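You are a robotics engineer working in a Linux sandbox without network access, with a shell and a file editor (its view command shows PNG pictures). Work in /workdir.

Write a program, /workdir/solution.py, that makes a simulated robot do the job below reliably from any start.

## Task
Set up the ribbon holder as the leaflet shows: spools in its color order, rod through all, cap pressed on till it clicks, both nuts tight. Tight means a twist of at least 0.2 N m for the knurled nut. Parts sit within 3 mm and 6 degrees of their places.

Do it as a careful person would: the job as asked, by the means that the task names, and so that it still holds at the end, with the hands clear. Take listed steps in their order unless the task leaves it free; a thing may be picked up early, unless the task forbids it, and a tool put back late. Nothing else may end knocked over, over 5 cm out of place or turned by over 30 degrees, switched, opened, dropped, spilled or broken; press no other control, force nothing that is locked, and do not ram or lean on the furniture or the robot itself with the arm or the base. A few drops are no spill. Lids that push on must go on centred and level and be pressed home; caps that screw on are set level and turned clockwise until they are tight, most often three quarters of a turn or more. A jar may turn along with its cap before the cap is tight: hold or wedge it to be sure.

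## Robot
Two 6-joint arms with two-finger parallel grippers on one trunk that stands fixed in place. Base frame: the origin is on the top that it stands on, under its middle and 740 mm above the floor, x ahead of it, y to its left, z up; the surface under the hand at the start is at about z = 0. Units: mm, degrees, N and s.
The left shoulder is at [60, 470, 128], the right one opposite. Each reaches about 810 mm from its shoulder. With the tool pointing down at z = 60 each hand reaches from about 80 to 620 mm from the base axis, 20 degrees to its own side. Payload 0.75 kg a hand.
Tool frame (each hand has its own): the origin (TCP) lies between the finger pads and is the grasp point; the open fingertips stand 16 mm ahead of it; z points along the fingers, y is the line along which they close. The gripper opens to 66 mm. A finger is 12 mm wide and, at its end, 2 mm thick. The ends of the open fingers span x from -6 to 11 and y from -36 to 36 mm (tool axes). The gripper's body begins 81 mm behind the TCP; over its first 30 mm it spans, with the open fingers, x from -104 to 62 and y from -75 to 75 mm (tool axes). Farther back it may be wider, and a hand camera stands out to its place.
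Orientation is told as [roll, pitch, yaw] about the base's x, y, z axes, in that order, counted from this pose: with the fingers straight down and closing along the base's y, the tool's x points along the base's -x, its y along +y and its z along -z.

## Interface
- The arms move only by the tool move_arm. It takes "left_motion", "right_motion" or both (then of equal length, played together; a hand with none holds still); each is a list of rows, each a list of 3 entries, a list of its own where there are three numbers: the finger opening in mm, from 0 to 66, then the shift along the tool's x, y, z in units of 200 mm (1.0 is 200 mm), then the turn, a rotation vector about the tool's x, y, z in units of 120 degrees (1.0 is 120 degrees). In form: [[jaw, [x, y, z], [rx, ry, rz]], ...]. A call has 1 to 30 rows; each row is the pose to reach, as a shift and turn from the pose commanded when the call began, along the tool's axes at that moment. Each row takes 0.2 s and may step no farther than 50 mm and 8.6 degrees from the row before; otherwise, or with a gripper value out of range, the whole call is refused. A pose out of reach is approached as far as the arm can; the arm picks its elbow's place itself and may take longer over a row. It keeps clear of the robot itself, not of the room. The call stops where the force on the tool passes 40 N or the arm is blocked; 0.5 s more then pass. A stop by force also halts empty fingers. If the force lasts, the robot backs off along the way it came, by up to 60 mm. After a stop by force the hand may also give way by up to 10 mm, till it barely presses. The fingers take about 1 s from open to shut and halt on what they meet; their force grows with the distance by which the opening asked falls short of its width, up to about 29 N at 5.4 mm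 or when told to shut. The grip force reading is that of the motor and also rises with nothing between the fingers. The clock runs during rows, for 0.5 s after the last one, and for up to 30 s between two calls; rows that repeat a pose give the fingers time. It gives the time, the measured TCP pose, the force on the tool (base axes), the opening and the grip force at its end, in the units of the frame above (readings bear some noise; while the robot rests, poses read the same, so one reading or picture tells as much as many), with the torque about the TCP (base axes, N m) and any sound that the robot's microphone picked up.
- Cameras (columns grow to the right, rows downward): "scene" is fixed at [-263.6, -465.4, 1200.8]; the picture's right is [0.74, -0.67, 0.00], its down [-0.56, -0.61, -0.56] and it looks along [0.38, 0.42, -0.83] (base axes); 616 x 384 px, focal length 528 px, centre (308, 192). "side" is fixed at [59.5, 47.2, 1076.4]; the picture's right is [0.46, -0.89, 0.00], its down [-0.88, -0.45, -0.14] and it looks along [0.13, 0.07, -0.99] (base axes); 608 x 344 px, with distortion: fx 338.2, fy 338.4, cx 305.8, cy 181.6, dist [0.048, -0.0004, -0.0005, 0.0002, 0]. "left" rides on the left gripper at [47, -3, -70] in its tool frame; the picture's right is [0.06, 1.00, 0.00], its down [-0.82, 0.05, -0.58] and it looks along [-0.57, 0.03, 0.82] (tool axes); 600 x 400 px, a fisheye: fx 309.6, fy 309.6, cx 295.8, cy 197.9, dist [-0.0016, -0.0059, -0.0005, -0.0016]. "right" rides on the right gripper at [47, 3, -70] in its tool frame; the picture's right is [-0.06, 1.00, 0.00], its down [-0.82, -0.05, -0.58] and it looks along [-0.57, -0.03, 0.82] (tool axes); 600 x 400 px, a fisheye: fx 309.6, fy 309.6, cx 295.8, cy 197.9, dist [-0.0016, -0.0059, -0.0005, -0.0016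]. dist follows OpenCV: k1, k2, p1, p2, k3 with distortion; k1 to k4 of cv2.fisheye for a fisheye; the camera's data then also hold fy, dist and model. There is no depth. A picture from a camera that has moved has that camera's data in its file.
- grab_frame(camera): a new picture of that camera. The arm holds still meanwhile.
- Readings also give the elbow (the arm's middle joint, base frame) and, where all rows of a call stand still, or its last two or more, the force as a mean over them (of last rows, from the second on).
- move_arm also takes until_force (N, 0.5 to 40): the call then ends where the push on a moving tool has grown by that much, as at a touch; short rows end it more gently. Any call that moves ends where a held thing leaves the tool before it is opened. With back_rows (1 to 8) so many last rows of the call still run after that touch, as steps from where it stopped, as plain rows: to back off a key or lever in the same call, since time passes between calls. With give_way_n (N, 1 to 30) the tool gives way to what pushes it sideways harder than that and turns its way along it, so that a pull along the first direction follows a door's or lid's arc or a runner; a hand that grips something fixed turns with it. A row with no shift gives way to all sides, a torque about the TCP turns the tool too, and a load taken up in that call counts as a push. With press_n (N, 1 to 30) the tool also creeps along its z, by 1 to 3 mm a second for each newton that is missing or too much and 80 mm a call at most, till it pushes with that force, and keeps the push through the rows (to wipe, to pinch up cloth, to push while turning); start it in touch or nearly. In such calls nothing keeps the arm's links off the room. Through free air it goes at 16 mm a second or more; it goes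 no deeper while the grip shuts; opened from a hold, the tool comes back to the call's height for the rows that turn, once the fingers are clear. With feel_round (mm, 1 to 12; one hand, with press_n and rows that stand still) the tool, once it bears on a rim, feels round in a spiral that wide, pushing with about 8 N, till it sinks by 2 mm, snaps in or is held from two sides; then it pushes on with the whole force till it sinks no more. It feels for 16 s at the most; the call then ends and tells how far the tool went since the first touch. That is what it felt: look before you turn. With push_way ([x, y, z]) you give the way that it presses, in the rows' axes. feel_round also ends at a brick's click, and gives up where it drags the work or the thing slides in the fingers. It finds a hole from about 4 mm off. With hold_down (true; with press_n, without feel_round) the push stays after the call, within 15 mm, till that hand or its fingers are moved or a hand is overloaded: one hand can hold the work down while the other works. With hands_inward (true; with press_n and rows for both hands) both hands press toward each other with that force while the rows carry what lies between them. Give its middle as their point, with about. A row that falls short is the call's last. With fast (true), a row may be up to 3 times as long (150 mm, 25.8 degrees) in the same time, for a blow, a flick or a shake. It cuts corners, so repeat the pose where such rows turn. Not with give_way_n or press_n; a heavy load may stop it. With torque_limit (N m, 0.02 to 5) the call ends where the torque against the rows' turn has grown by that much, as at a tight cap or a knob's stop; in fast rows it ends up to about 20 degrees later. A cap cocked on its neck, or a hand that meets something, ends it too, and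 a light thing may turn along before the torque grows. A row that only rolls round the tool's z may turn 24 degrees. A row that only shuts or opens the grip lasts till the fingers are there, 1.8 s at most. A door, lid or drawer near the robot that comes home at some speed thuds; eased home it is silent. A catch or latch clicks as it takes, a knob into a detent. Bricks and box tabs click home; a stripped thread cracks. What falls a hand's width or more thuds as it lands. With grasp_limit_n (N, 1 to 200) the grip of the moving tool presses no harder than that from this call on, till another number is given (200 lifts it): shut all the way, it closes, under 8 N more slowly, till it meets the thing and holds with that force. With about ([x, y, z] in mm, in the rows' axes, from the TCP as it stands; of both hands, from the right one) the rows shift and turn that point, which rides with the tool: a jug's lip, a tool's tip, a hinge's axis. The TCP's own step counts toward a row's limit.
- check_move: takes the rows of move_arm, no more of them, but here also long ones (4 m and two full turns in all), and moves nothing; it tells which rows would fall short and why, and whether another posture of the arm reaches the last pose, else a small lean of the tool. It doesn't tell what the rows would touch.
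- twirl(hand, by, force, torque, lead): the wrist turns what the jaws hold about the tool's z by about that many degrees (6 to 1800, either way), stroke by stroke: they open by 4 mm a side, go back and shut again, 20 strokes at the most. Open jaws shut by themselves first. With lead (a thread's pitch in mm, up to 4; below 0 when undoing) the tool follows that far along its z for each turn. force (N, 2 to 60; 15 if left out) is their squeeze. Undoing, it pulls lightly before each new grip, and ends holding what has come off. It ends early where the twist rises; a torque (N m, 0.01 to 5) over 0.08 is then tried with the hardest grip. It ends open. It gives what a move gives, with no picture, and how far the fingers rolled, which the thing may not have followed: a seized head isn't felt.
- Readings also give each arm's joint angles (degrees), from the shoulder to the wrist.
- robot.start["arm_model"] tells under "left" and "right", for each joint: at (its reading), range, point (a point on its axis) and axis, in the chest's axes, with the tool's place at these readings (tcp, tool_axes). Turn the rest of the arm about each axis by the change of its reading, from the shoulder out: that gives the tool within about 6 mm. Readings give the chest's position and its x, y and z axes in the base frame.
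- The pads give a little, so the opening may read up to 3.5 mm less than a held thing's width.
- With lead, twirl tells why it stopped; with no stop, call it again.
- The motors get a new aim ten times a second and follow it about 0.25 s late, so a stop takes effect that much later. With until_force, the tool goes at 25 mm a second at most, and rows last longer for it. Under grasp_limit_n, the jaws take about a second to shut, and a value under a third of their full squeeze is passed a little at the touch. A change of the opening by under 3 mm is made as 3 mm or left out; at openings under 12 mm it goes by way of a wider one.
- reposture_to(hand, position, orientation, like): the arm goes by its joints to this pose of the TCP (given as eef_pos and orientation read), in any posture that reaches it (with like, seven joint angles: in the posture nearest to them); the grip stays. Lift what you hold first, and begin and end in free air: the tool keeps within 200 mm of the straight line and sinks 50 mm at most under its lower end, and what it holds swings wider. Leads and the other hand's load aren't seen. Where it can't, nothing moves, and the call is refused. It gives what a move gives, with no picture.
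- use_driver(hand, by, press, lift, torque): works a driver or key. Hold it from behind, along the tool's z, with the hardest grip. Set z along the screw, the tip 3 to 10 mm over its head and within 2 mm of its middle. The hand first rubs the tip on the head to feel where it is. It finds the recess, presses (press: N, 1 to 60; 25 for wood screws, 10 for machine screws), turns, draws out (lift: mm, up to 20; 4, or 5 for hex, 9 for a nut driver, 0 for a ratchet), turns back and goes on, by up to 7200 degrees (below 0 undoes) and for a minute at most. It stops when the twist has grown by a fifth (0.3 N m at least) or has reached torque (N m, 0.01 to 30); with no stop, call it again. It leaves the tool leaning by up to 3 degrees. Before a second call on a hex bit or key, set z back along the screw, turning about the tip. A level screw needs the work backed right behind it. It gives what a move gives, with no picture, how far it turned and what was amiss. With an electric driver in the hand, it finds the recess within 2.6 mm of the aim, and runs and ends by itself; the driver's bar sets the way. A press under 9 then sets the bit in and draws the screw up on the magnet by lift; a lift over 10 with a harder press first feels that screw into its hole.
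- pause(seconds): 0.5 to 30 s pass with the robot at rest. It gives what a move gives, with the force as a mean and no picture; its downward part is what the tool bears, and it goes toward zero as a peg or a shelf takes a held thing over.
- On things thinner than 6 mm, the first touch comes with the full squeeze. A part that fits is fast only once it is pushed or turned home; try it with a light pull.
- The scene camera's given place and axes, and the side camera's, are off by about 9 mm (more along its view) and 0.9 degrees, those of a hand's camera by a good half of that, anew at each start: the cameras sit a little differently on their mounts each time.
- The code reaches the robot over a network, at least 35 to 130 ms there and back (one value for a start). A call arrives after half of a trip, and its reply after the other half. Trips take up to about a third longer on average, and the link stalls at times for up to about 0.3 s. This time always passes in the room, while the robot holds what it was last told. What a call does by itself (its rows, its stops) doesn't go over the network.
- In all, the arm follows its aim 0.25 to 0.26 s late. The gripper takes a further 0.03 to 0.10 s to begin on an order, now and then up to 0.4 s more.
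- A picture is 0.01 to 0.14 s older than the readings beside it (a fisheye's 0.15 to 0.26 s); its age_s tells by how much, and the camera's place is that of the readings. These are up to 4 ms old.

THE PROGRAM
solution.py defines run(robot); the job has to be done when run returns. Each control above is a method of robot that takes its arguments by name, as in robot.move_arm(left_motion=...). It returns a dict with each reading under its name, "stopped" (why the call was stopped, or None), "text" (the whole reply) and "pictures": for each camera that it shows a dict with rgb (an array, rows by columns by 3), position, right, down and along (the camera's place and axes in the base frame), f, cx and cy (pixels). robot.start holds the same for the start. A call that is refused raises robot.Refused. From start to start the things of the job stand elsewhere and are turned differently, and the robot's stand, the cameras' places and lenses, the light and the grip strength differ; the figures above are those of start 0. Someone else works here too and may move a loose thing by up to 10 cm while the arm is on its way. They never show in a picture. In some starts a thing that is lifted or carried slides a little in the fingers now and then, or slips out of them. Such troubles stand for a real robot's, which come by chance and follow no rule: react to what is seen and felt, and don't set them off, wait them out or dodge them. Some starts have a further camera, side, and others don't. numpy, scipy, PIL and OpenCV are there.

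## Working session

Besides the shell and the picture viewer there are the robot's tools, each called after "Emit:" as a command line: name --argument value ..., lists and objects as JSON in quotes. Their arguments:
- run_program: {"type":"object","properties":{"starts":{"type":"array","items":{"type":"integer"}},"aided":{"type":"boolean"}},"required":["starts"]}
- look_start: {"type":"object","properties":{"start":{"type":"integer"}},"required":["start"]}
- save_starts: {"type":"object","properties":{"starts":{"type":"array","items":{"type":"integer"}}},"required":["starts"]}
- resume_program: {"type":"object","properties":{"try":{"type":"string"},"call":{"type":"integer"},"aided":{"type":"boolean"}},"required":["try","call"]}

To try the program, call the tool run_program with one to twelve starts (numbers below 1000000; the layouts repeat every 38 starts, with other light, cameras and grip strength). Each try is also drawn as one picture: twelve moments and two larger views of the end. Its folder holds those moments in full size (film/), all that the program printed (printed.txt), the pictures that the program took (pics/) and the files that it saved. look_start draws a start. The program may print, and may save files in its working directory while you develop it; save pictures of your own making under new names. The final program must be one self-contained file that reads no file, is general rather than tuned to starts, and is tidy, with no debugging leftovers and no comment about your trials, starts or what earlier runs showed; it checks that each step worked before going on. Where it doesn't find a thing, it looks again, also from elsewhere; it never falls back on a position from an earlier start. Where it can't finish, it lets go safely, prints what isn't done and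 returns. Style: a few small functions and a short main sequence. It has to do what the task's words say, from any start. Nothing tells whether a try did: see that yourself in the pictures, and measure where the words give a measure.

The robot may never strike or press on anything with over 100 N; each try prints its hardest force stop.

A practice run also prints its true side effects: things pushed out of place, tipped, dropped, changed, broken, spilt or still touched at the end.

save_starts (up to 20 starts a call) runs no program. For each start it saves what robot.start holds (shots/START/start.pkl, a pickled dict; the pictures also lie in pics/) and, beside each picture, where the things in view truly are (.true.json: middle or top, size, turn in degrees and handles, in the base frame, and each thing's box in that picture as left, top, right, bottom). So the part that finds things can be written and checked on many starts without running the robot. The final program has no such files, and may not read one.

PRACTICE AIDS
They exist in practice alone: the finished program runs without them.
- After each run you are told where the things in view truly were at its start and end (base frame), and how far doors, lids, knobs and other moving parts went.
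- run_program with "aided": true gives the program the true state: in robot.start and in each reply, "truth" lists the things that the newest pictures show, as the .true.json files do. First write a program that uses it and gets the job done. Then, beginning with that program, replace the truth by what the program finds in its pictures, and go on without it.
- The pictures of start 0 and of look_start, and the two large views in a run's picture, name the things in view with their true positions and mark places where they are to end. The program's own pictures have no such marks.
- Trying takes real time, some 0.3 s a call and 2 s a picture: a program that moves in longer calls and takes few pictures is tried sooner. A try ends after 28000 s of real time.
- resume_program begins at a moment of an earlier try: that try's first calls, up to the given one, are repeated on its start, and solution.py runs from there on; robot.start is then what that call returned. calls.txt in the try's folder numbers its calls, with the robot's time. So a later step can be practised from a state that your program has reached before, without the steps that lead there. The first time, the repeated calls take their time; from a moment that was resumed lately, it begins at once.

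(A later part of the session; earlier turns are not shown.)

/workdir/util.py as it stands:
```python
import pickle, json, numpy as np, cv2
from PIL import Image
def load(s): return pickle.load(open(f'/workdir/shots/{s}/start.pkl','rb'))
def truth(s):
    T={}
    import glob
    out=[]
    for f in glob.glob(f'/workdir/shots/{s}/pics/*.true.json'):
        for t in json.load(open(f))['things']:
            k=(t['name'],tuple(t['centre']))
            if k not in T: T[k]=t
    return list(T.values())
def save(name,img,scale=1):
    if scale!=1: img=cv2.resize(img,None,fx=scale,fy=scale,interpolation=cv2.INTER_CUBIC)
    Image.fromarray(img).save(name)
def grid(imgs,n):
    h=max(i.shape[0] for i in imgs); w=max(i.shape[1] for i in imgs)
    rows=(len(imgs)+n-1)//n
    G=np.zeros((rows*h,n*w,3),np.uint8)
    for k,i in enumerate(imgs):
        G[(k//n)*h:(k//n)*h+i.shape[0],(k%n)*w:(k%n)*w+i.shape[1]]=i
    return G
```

View /workdir/v/a.png

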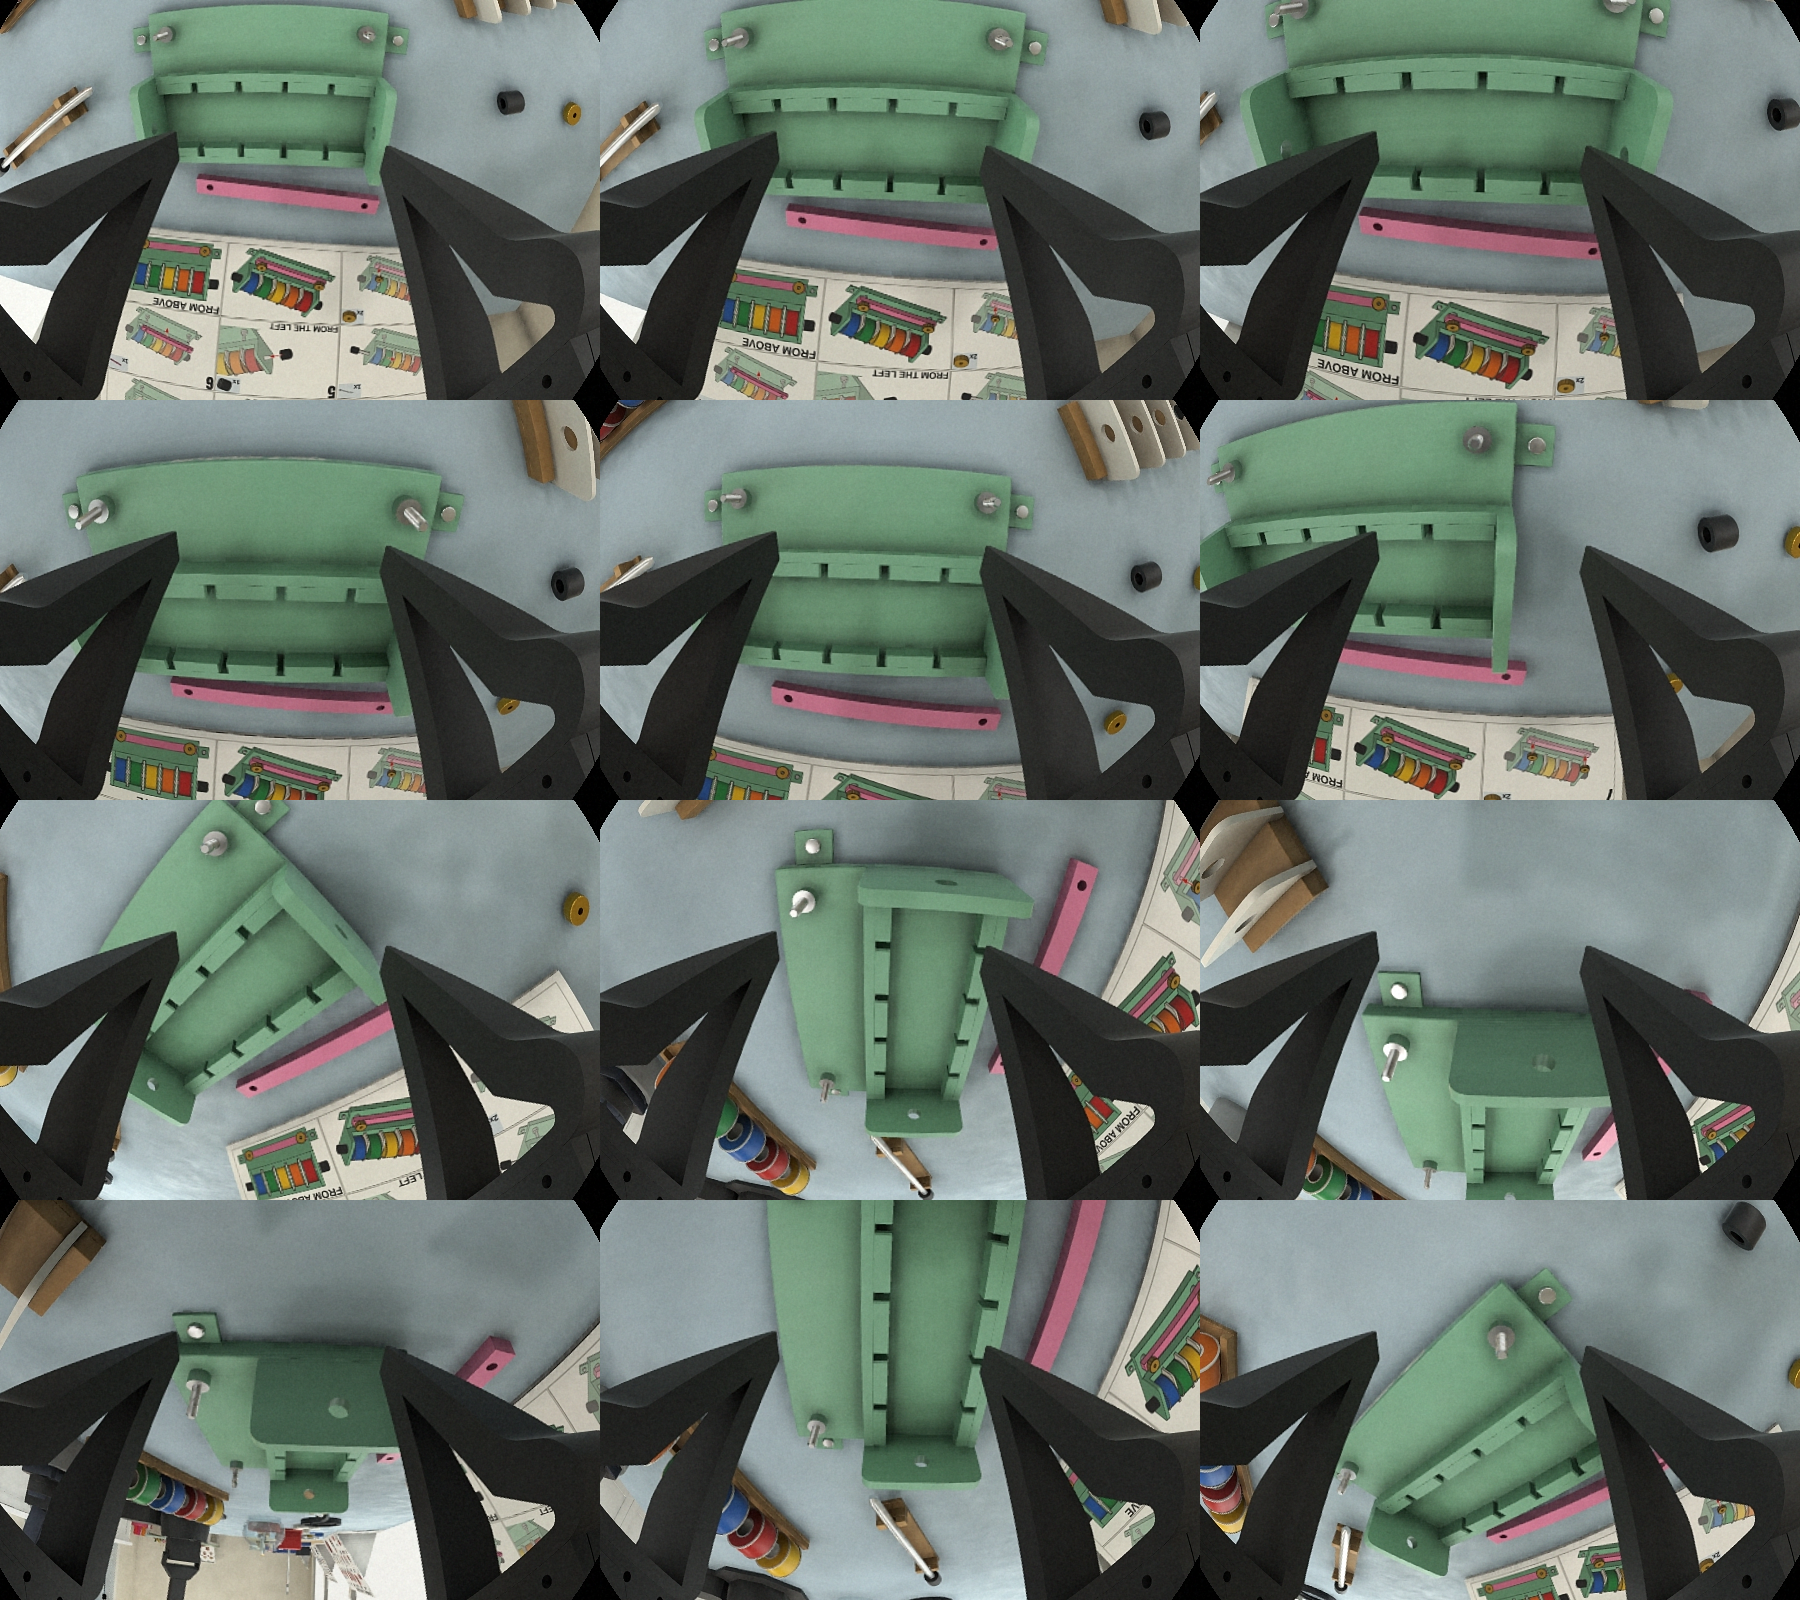

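View /workdir/v/b.png

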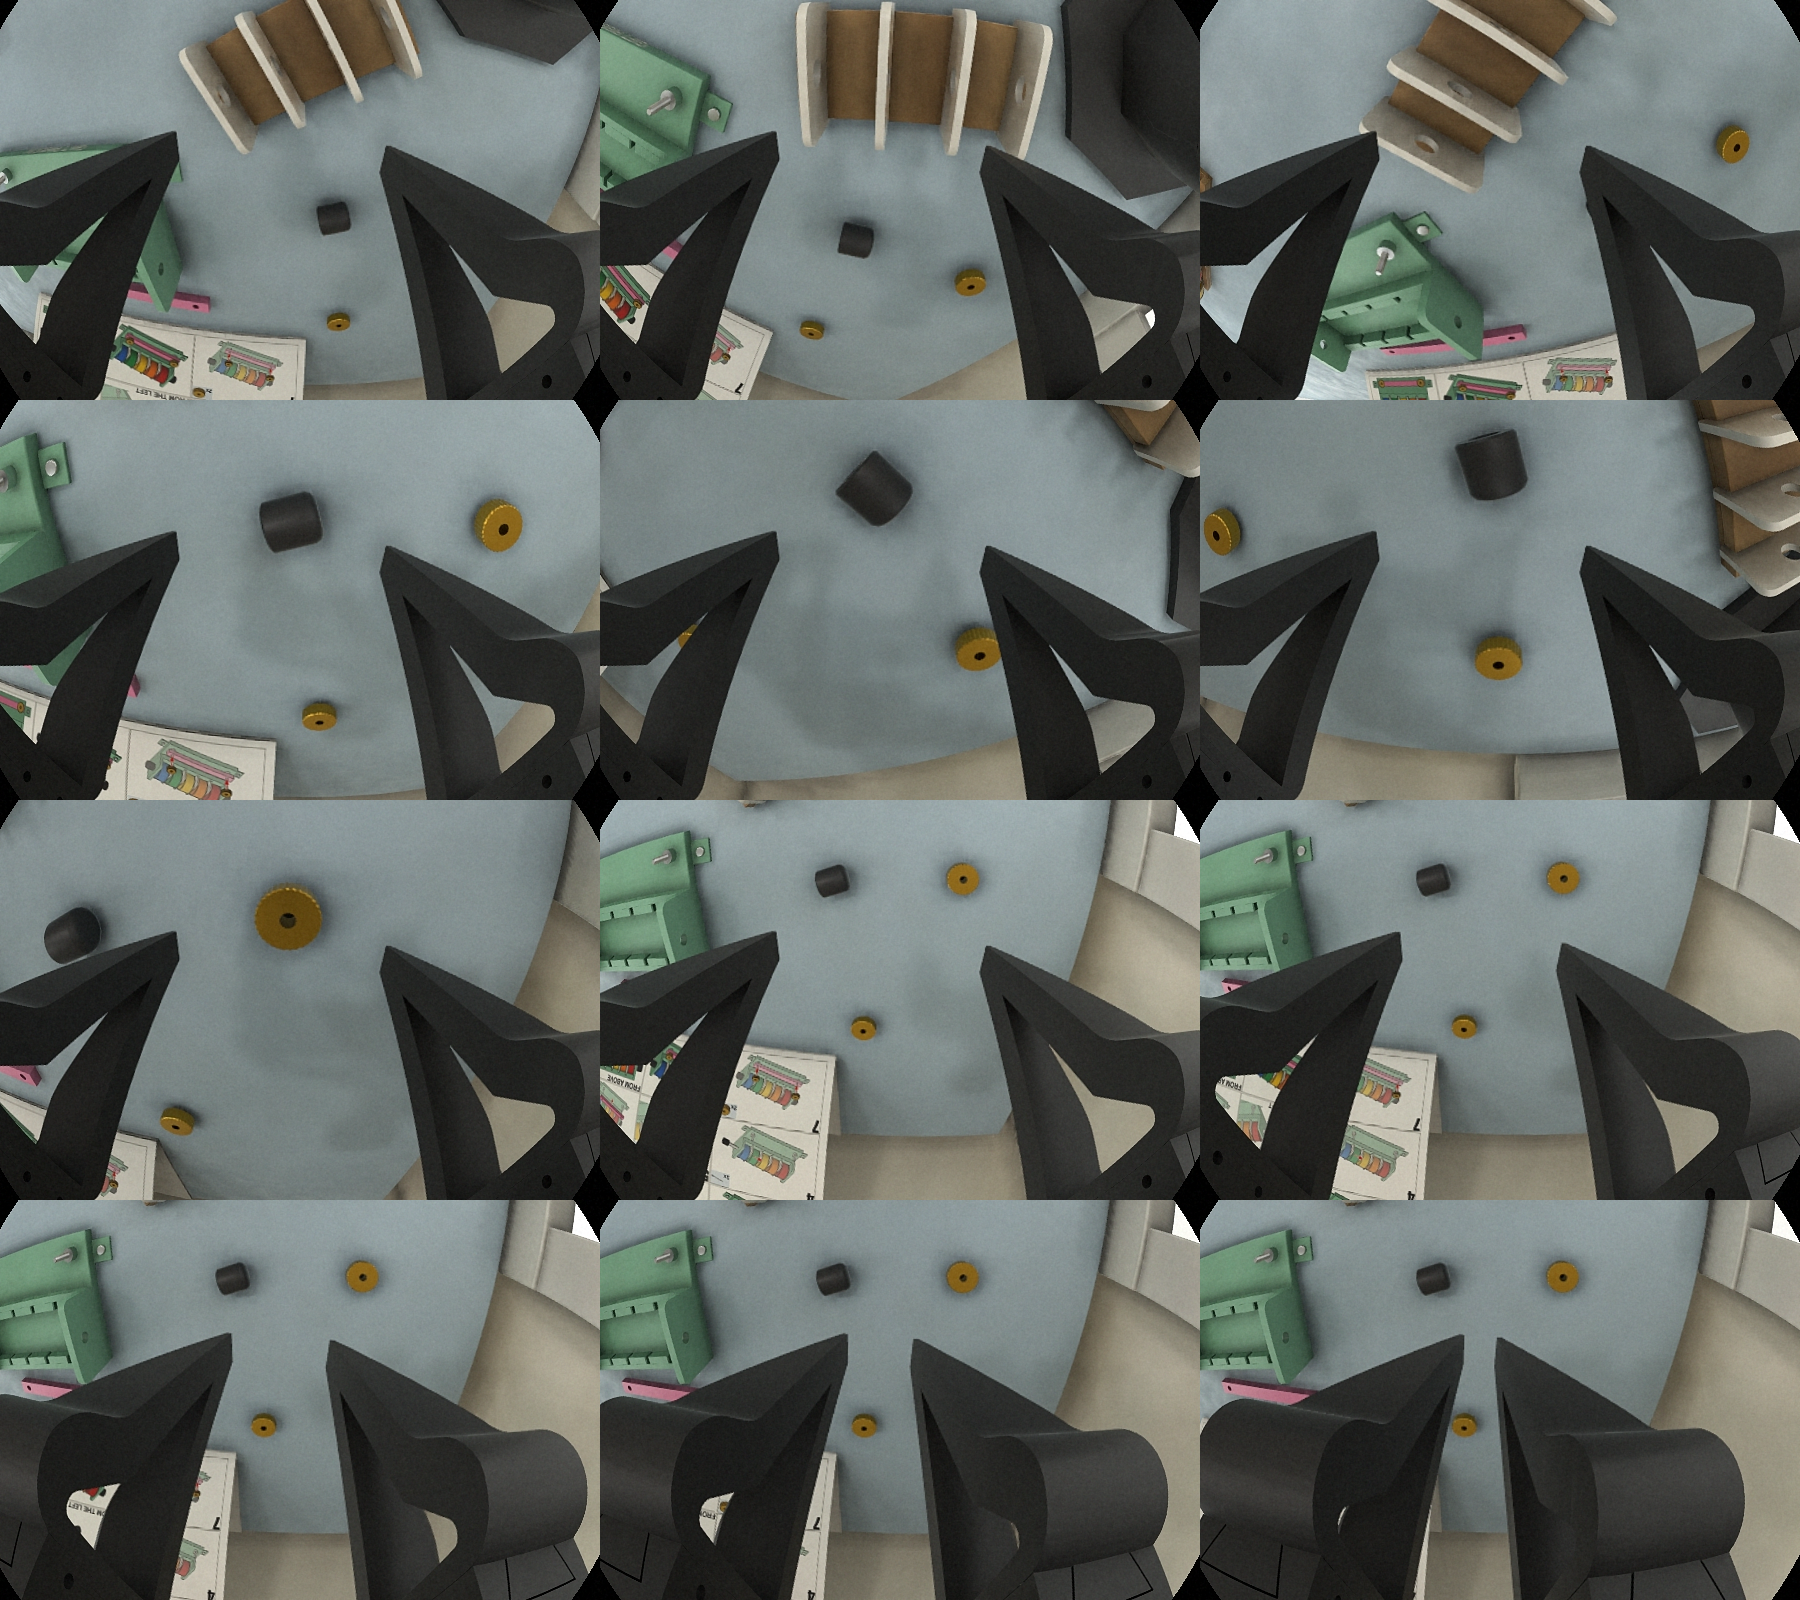

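View /workdir/v/c.png

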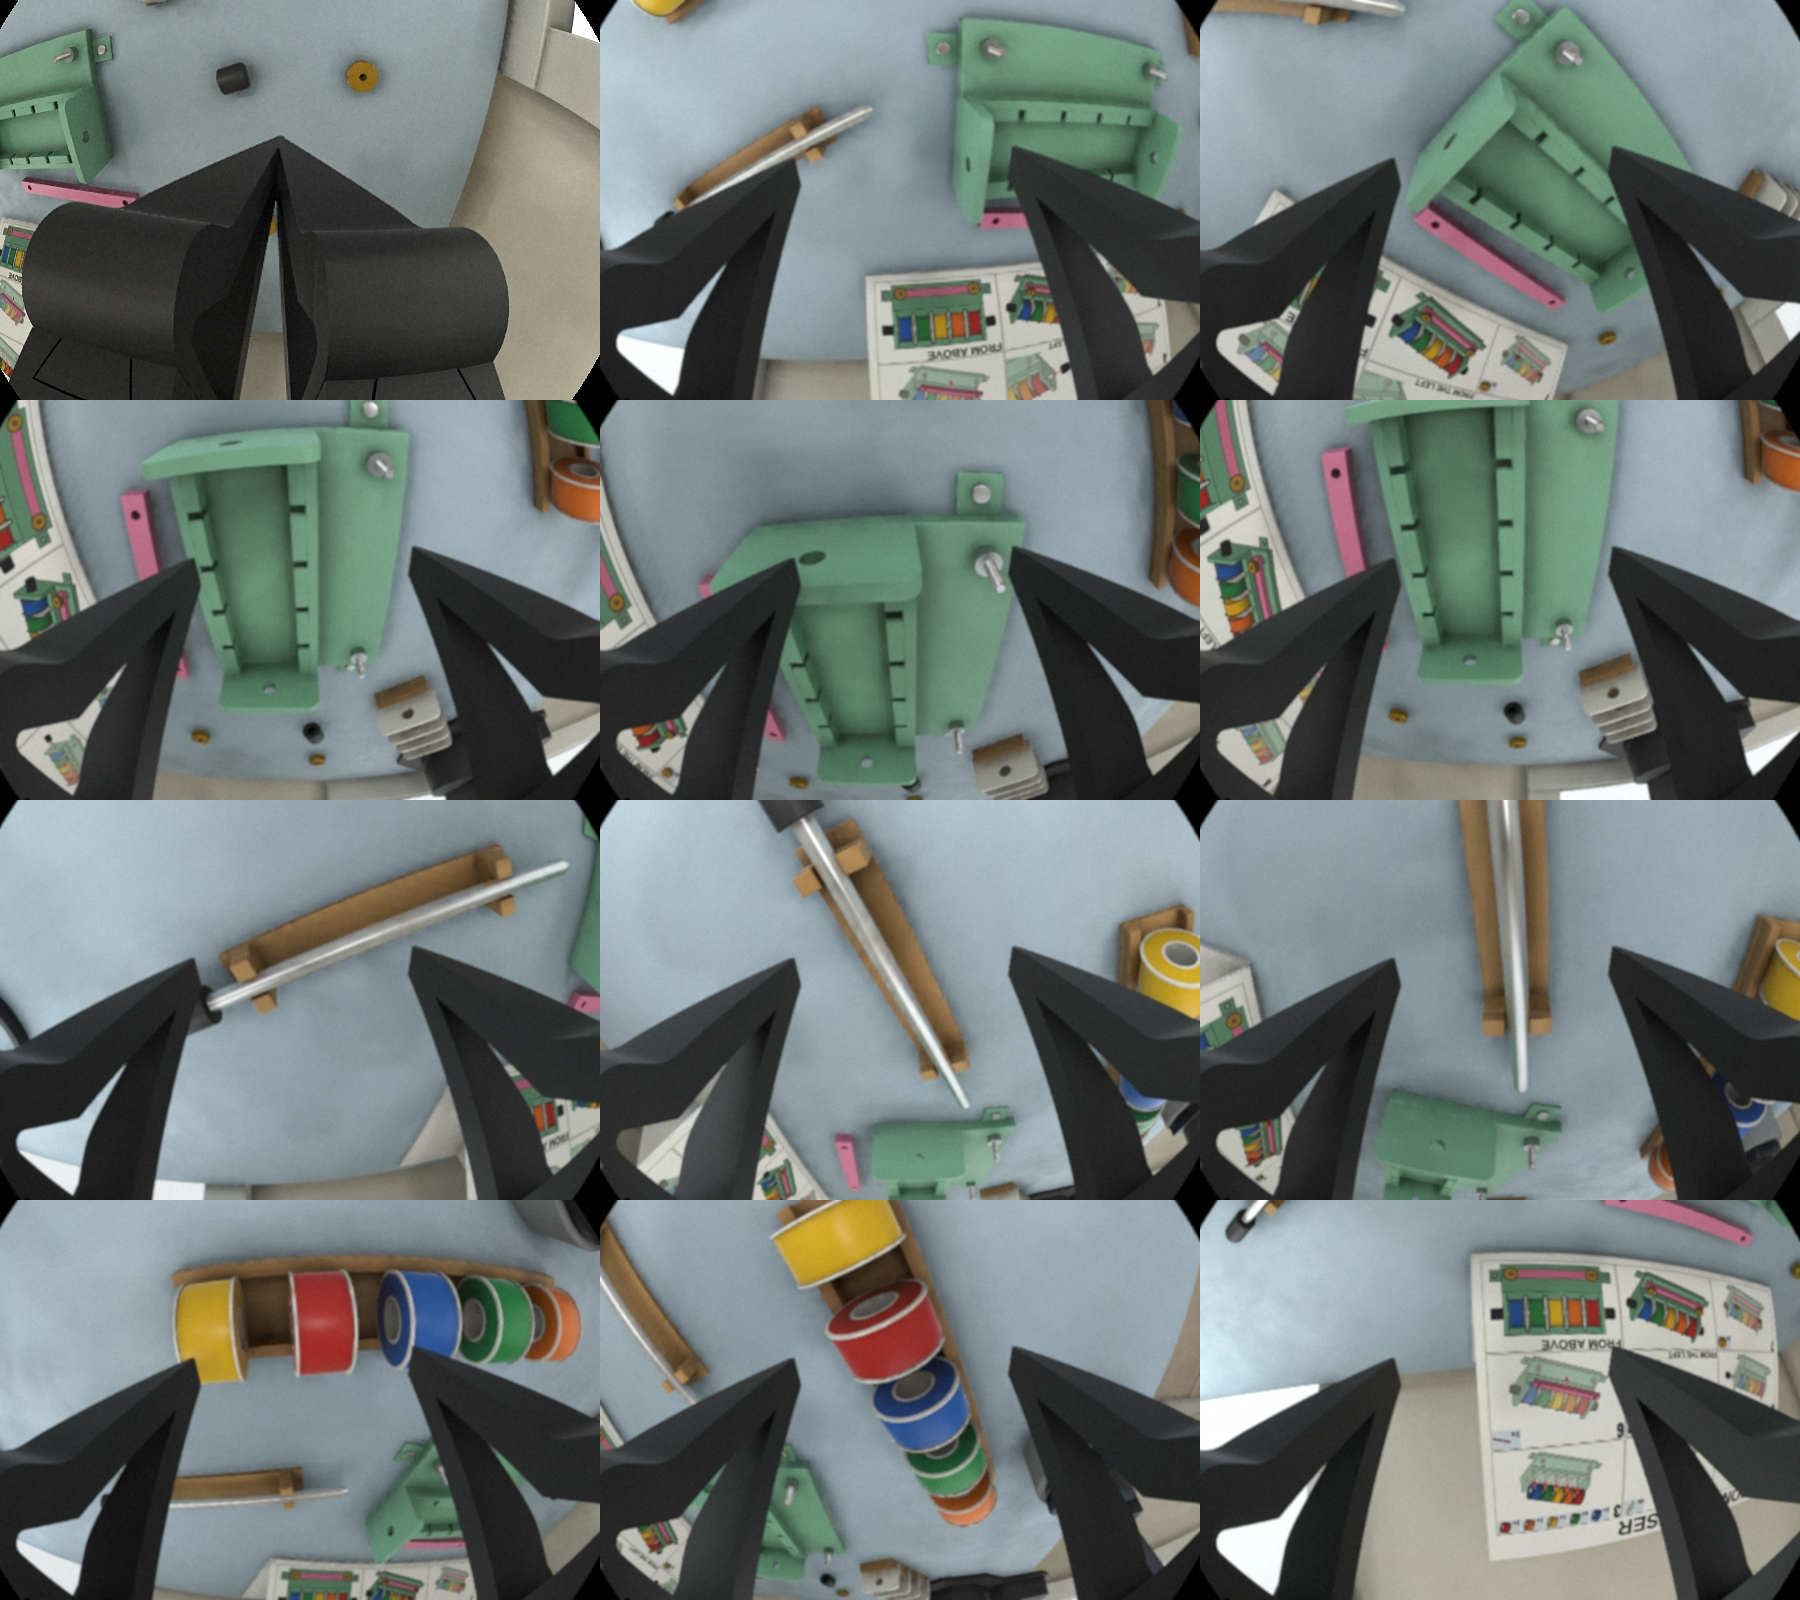

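```bash
cd /workdir; python3 -c "
from util import *
L=pickle.load(open('runs/003_start0/log.pkl','rb'))
ims=[r['pictures'][n]['rgb'] for n,r in L]
def up(im,box,s):
    x0,y0,x1,y1=box
    c=cv2.resize(im[y0:y1,x0:x1],None,fx=s,fy=s,interpolation=cv2.INTER_CUBIC)
    return np.clip((c.astype(float)-30)*1.5,0,255).astype(np.uint8)
save('v/a.png',grid([up(ims[8],(150,20,450,350),3),up(ims[9],(140,150,440,400),3)],2))
save('v/b.png',grid([up(ims[3],(30,0,500,230),3.5),up(ims[4],(50,40,520,320),3.5)],1))
"
```

```text
(no output)
```

View /workdir/v/a.png

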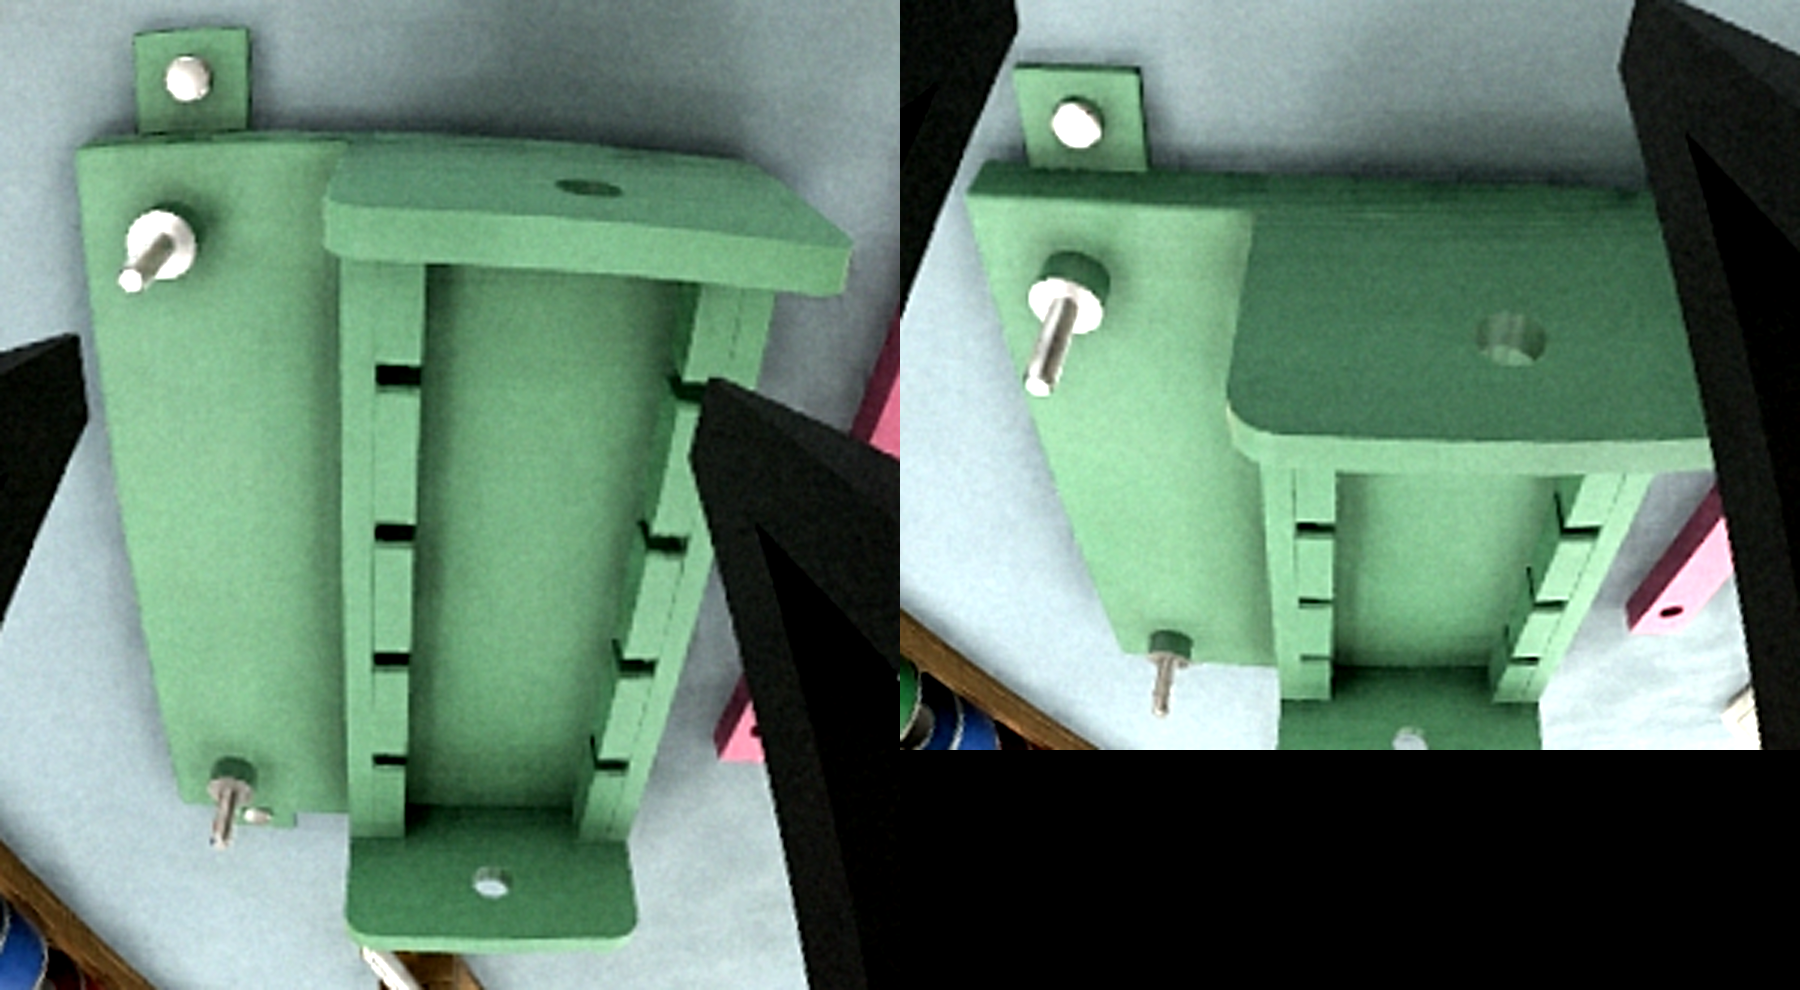

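View /workdir/v/b.png

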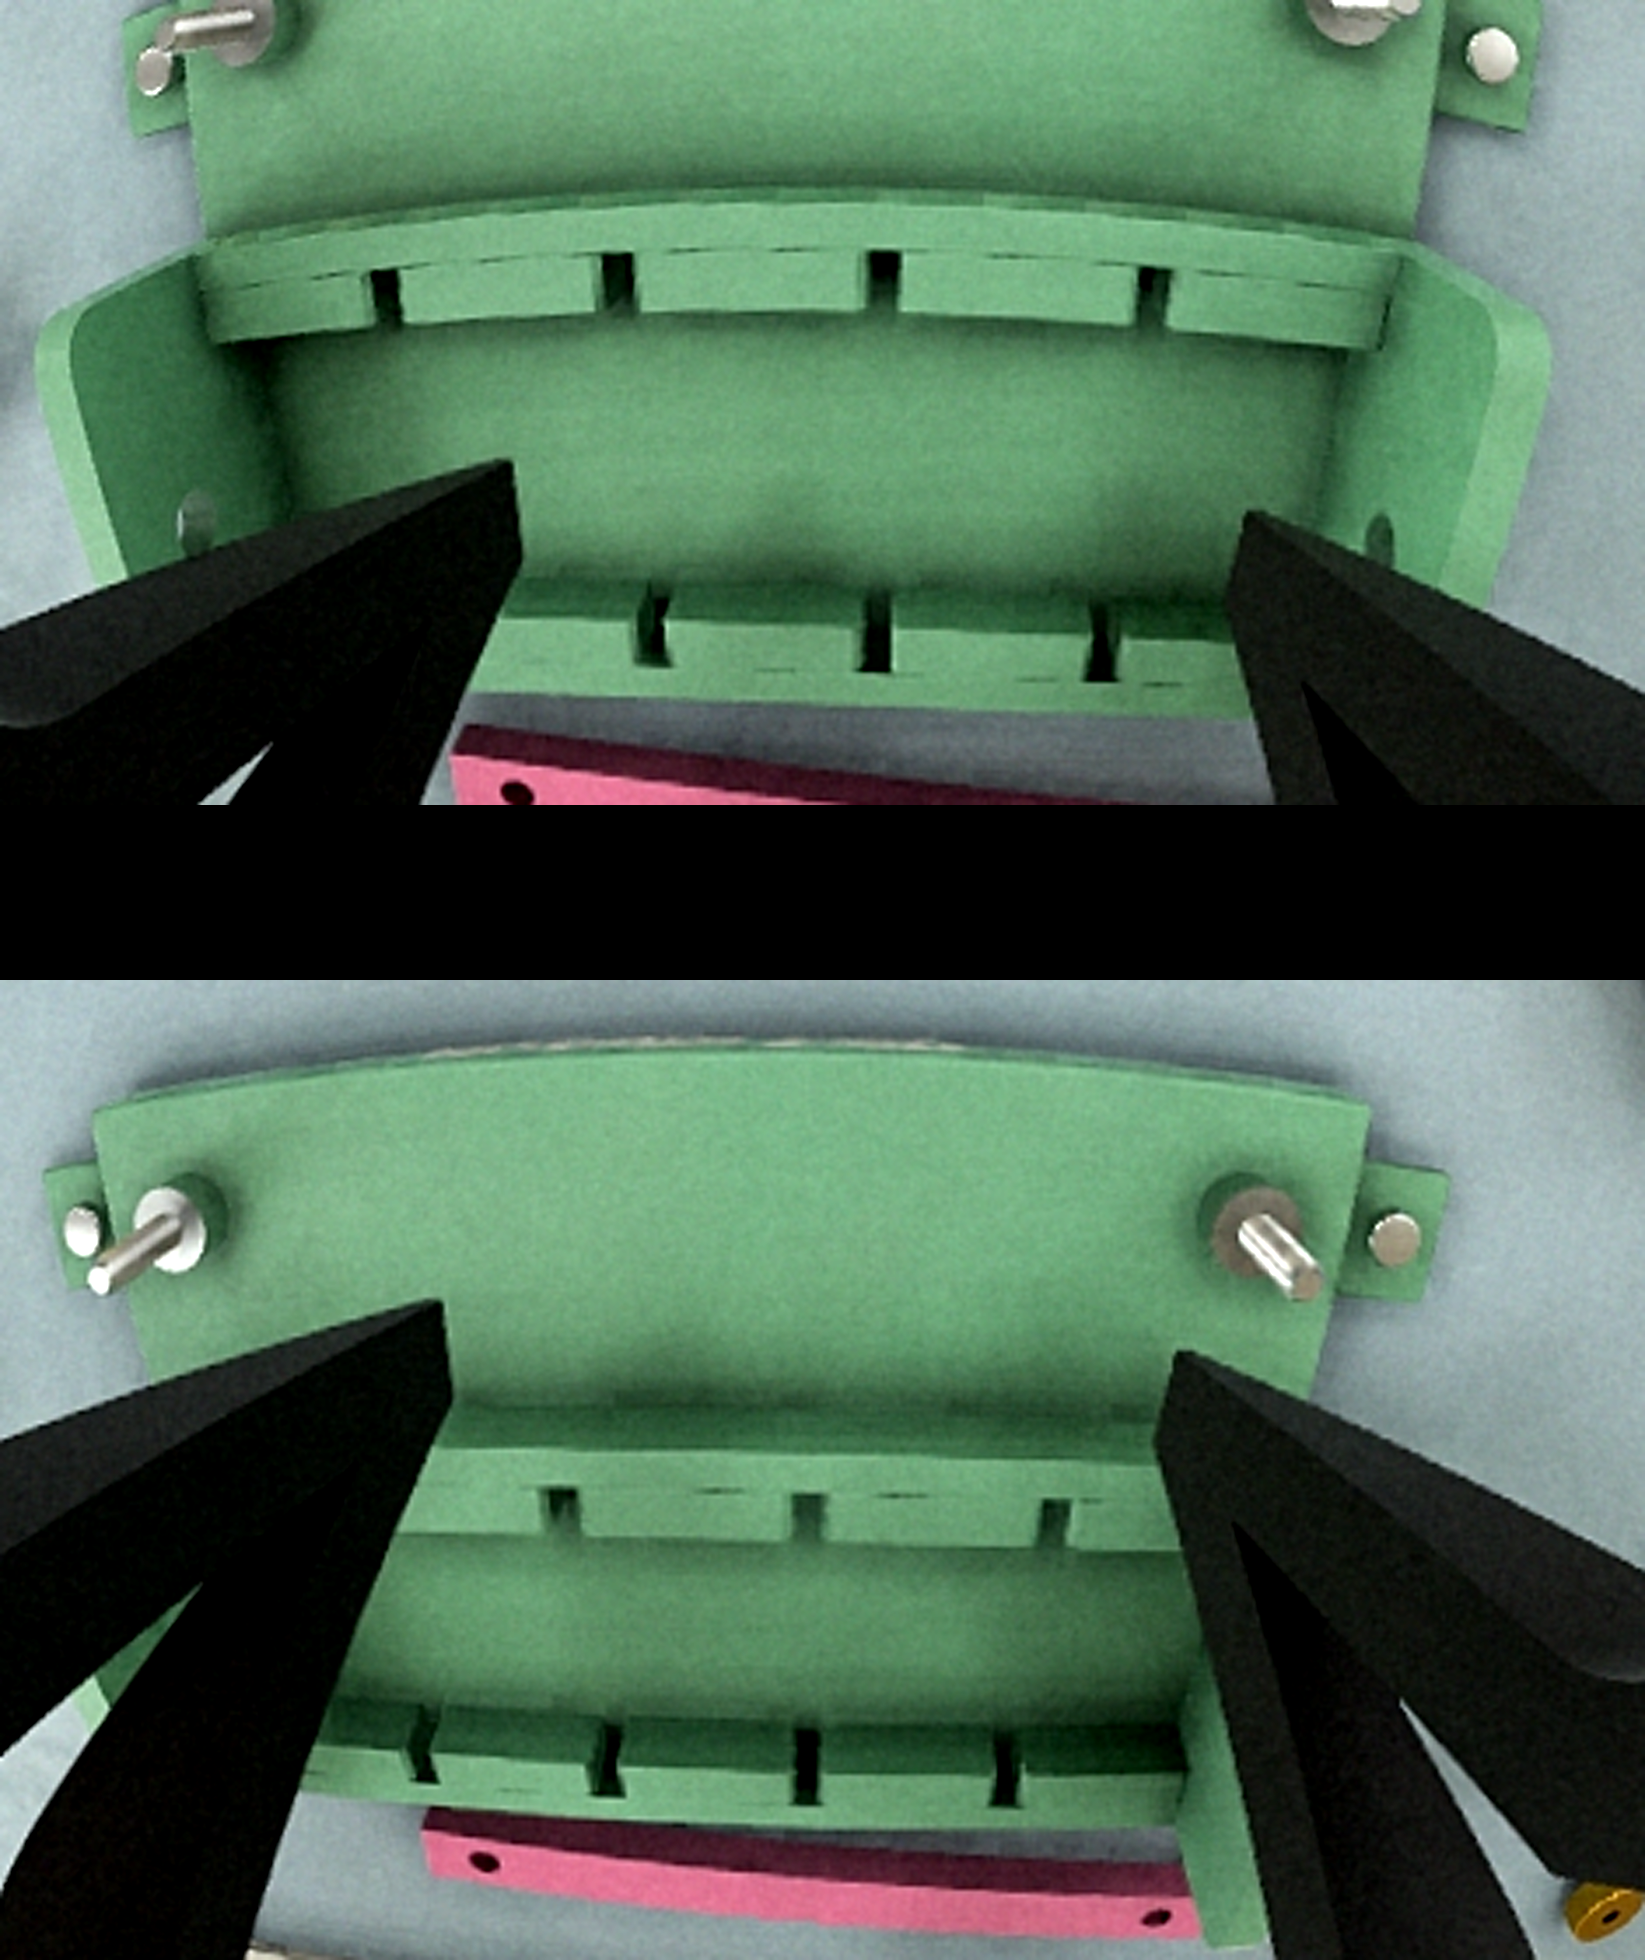

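```bash
cd /workdir; cat > ba0.py <<'E'
from util import *
from scipy.optimize import least_squares
from scipy.spatial.transform import Rotation as Rot
L=pickle.load(open('runs/003_start0/log.pkl','rb'))
def proj(p,X):
    r=np.hypot(X[...,0],X[...,1]); t=np.arctan2(r,X[...,2]); k=p['dist']
    td=t*(1+k[0]*t**2+k[1]*t**4+k[2]*t**6+k[3]*t**8)
    return np.stack([p['f']*td*X[...,0]/r+p['cx'],p['fy']*td*X[...,1]/r+p['cy']],-1)
P0=dict(Lh=95,Li=85,Wx=42,xs=35,xr=22,zp=8,zr=25,zh=42,xf=-105,p=34,sx=-80,sy=82,zc=18,zs=45,cx=-88,cy=106,cz=5,zf=8)
obs={8:((150,20,3,0,0),[('xf,Lh,zp',79,152),('xf,-Lh,zp',184,801),('sx,sy,zs',131,280),('sx,sy,zc',161,246),('sx,-sy,zs',219,842),('sx,-sy,zc',229,790),('cx,cy,cz',187,78),('0,Lh,zh',589,187),('0,-Li,zh',492,882),
 ('-(xs+xr)/2,1.5*p,zr',398,376),('-(xs+xr)/2,.5*p,zr',395,533),('-(xs+xr)/2,-.5*p,zr',391,660),('-(xs+xr)/2,-1.5*p,zr',389,761),('(xs+xr)/2,.5*p,zr',665,544),('(xs+xr)/2,-.5*p,zr',635,666),('(xs+xr)/2,-1.5*p,zr',610,766),
 ('-Wx,-Li,zr',350,837),('-xr,-Li,zr',405,837),('xr,-Li,zr',579,839),('Wx,-Li,zr',627,840),('0,-Li,zf',492,806),('-Wx,Lh,zp',347,143)]),
9:((140,150,3,900,0),[('xf,Lh,zp',969,196),('xf,Lh,0',986,162),('sx,sy,zs',1040,385),('sx,sy,zc',1066,306),('sx,-sy,zs',1161,712),('sx,-sy,zc',1168,655),('cx,cy,cz',1077,124),('0,Lh,zh',1511,339),('-Wx,Lh,zp',1253,211),
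 ('-(xs+xr)/2,.5*p,zr',1315,528),('-(xs+xr)/2,-.5*p,zr',1316,602),('-(xs+xr)/2,-1.5*p,zr',1316,658),('(xs+xr)/2,.5*p,zr',1581,531),('(xs+xr)/2,-.5*p,zr',1548,604),('(xs+xr)/2,-1.5*p,zr',1524,661),
 ('-Wx,-Li,zr',1282,700),('-xr,-Li,zr',1331,700),('xr,-Li,zr',1493,701),('Wx,-Li,zr',1540,702)]),
3:((30,0,3.5,0,0),[('-xs,-1.5*p,zr',382,270),('-xs,-.5*p,zr',616,254),('-xs,.5*p,zr',883,251),('-xs,1.5*p,zr',1155,268),('-xr,-Li,zr',217,342),('-xr,Li,zr',1382,349),('-Wx,-Li,zr',193,258),('-Wx,Li,zr',1402,256),('cx,-cy,cz',153,72),('cx,cy,cz',1492,55),('xs,-.5*p,zr',654,665),('xs,.5*p,zr',875,672),('xs,1.5*p,zr',1101,682)]),
4:((50,40,3.5,0,980),[('xf,-Lh,zp',93,1110),('xf,Lh,zp',1369,1106),('sx,-sy,zs',99,1279),('sx,sy,zs',1304,1283),('sx,-sy,zc',170,1230),('sx,sy,zc',1257,1230),('cx,-cy,cz',82,1231),('cx,cy,cz',1394,1239),('-xs,-.5*p,zr',559,1488),('-xs,.5*p,zr',809,1494),('-xs,1.5*p,zr',1056,1500),('xs,-1.5*p,zr',424,1782),('xs,-.5*p,zr',607,1796),('xs,.5*p,zr',806,1805),('xs,1.5*p,zr',1006,1806)])}
K=list(P0)
def res(x,show=False):
    P=dict(zip(K,x)); h=x[len(K):len(K)+3]; out=[]
    for j,(i,((x0,y0,s,gx,gy),pts)) in enumerate(obs.items()):
        p=L[i][1]['pictures']['left']; d=x[len(K)+3+6*j:][:6]
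        Rc=Rot.from_rotvec(d[3:],degrees=True).as_matrix()@np.array([p['right'],p['down'],p['along']]).T; c=p['position']+d[:3]
        X=np.array([eval(e,{},P) for e,_,_ in pts],float)@Rot.from_euler('z',h[2],degrees=True).as_matrix().T+[h[0],h[1],0]
        uv=(np.array([[u-gx,v-gy] for _,u,v in pts])+.5)/s-.5+[x0,y0]
        r=(proj(p,(X-c)@Rc)-uv); out+=[r.ravel()/.5,d[:3]/6,d[3:]/3]
        if show: print(i,d.round(1),np.abs(r).max().round(2),r.std().round(2))
    out.append([(P['p']-34)/.05])
    return np.concatenate(out)
r=least_squares(res,np.r_[list(P0.values()),350,130,0,np.zeros(24)])
res(r.x,True); print({k:round(float(v),2) for k,v in zip(K,r.x)},r.x[len(K):len(K)+3])
E
python3 ba0.py; python3 -c "
from util import *
L=pickle.load(open('runs/003_start0/log.pkl','rb'))
ims=[r['pictures'][n]['rgb'] for n,r in L]
def up(im,box,s):
    x0,y0,x1,y1=box
    c=cv2.resize(im[y0:y1,x0:x1],None,fx=s,fy=s,interpolation=cv2.INTER_CUBIC)
    return np.clip((c.astype(float)-10)*1.3,0,255).astype(np.uint8)
save('v/a.png',grid([up(ims[15],(150,20,330,200),3.3),up(ims[4],(480,0,600,120),5),up(ims[19],(240,70,340,170),6),up(ims[6],(480,95,555,170),8),up(ims[17],(230,45,320,135),6.6),up(ims[18],(260,225,335,300),8)],3))
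"
```

```text
8 [ -1.5  -7.3 -18.3  -0.6   0.1   0.6] 0.97 0.44
9 [ -3.3 -14.  -13.9  -0.7   0.1   0.5] 1.28 0.43
3 [ -1.2  11.8 -17.2  -1.1  -0.5   0.5] 1.64 0.55
4 [  6.    9.5 -16.   -0.9  -0.3   0.6] 0.77 0.4
{'Lh': 89.95, 'Li': 83.33, 'Wx': 37.71, 'xs': 31.46, 'xr': 23.63, 'zp': 9.66, 'zr': 23.02, 'zh': 36.06, 'xf': -87.41, 'p': 34.03, 'sx': -70.22, 'sy': 73.22, 'zc': 17.42, 'zs': 35.27, 'cx': -67.3, 'cy': 101.56, 'cz': 4.42, 'zf': 11.08} [342.06154777 118.93117098   1.73581168]
```

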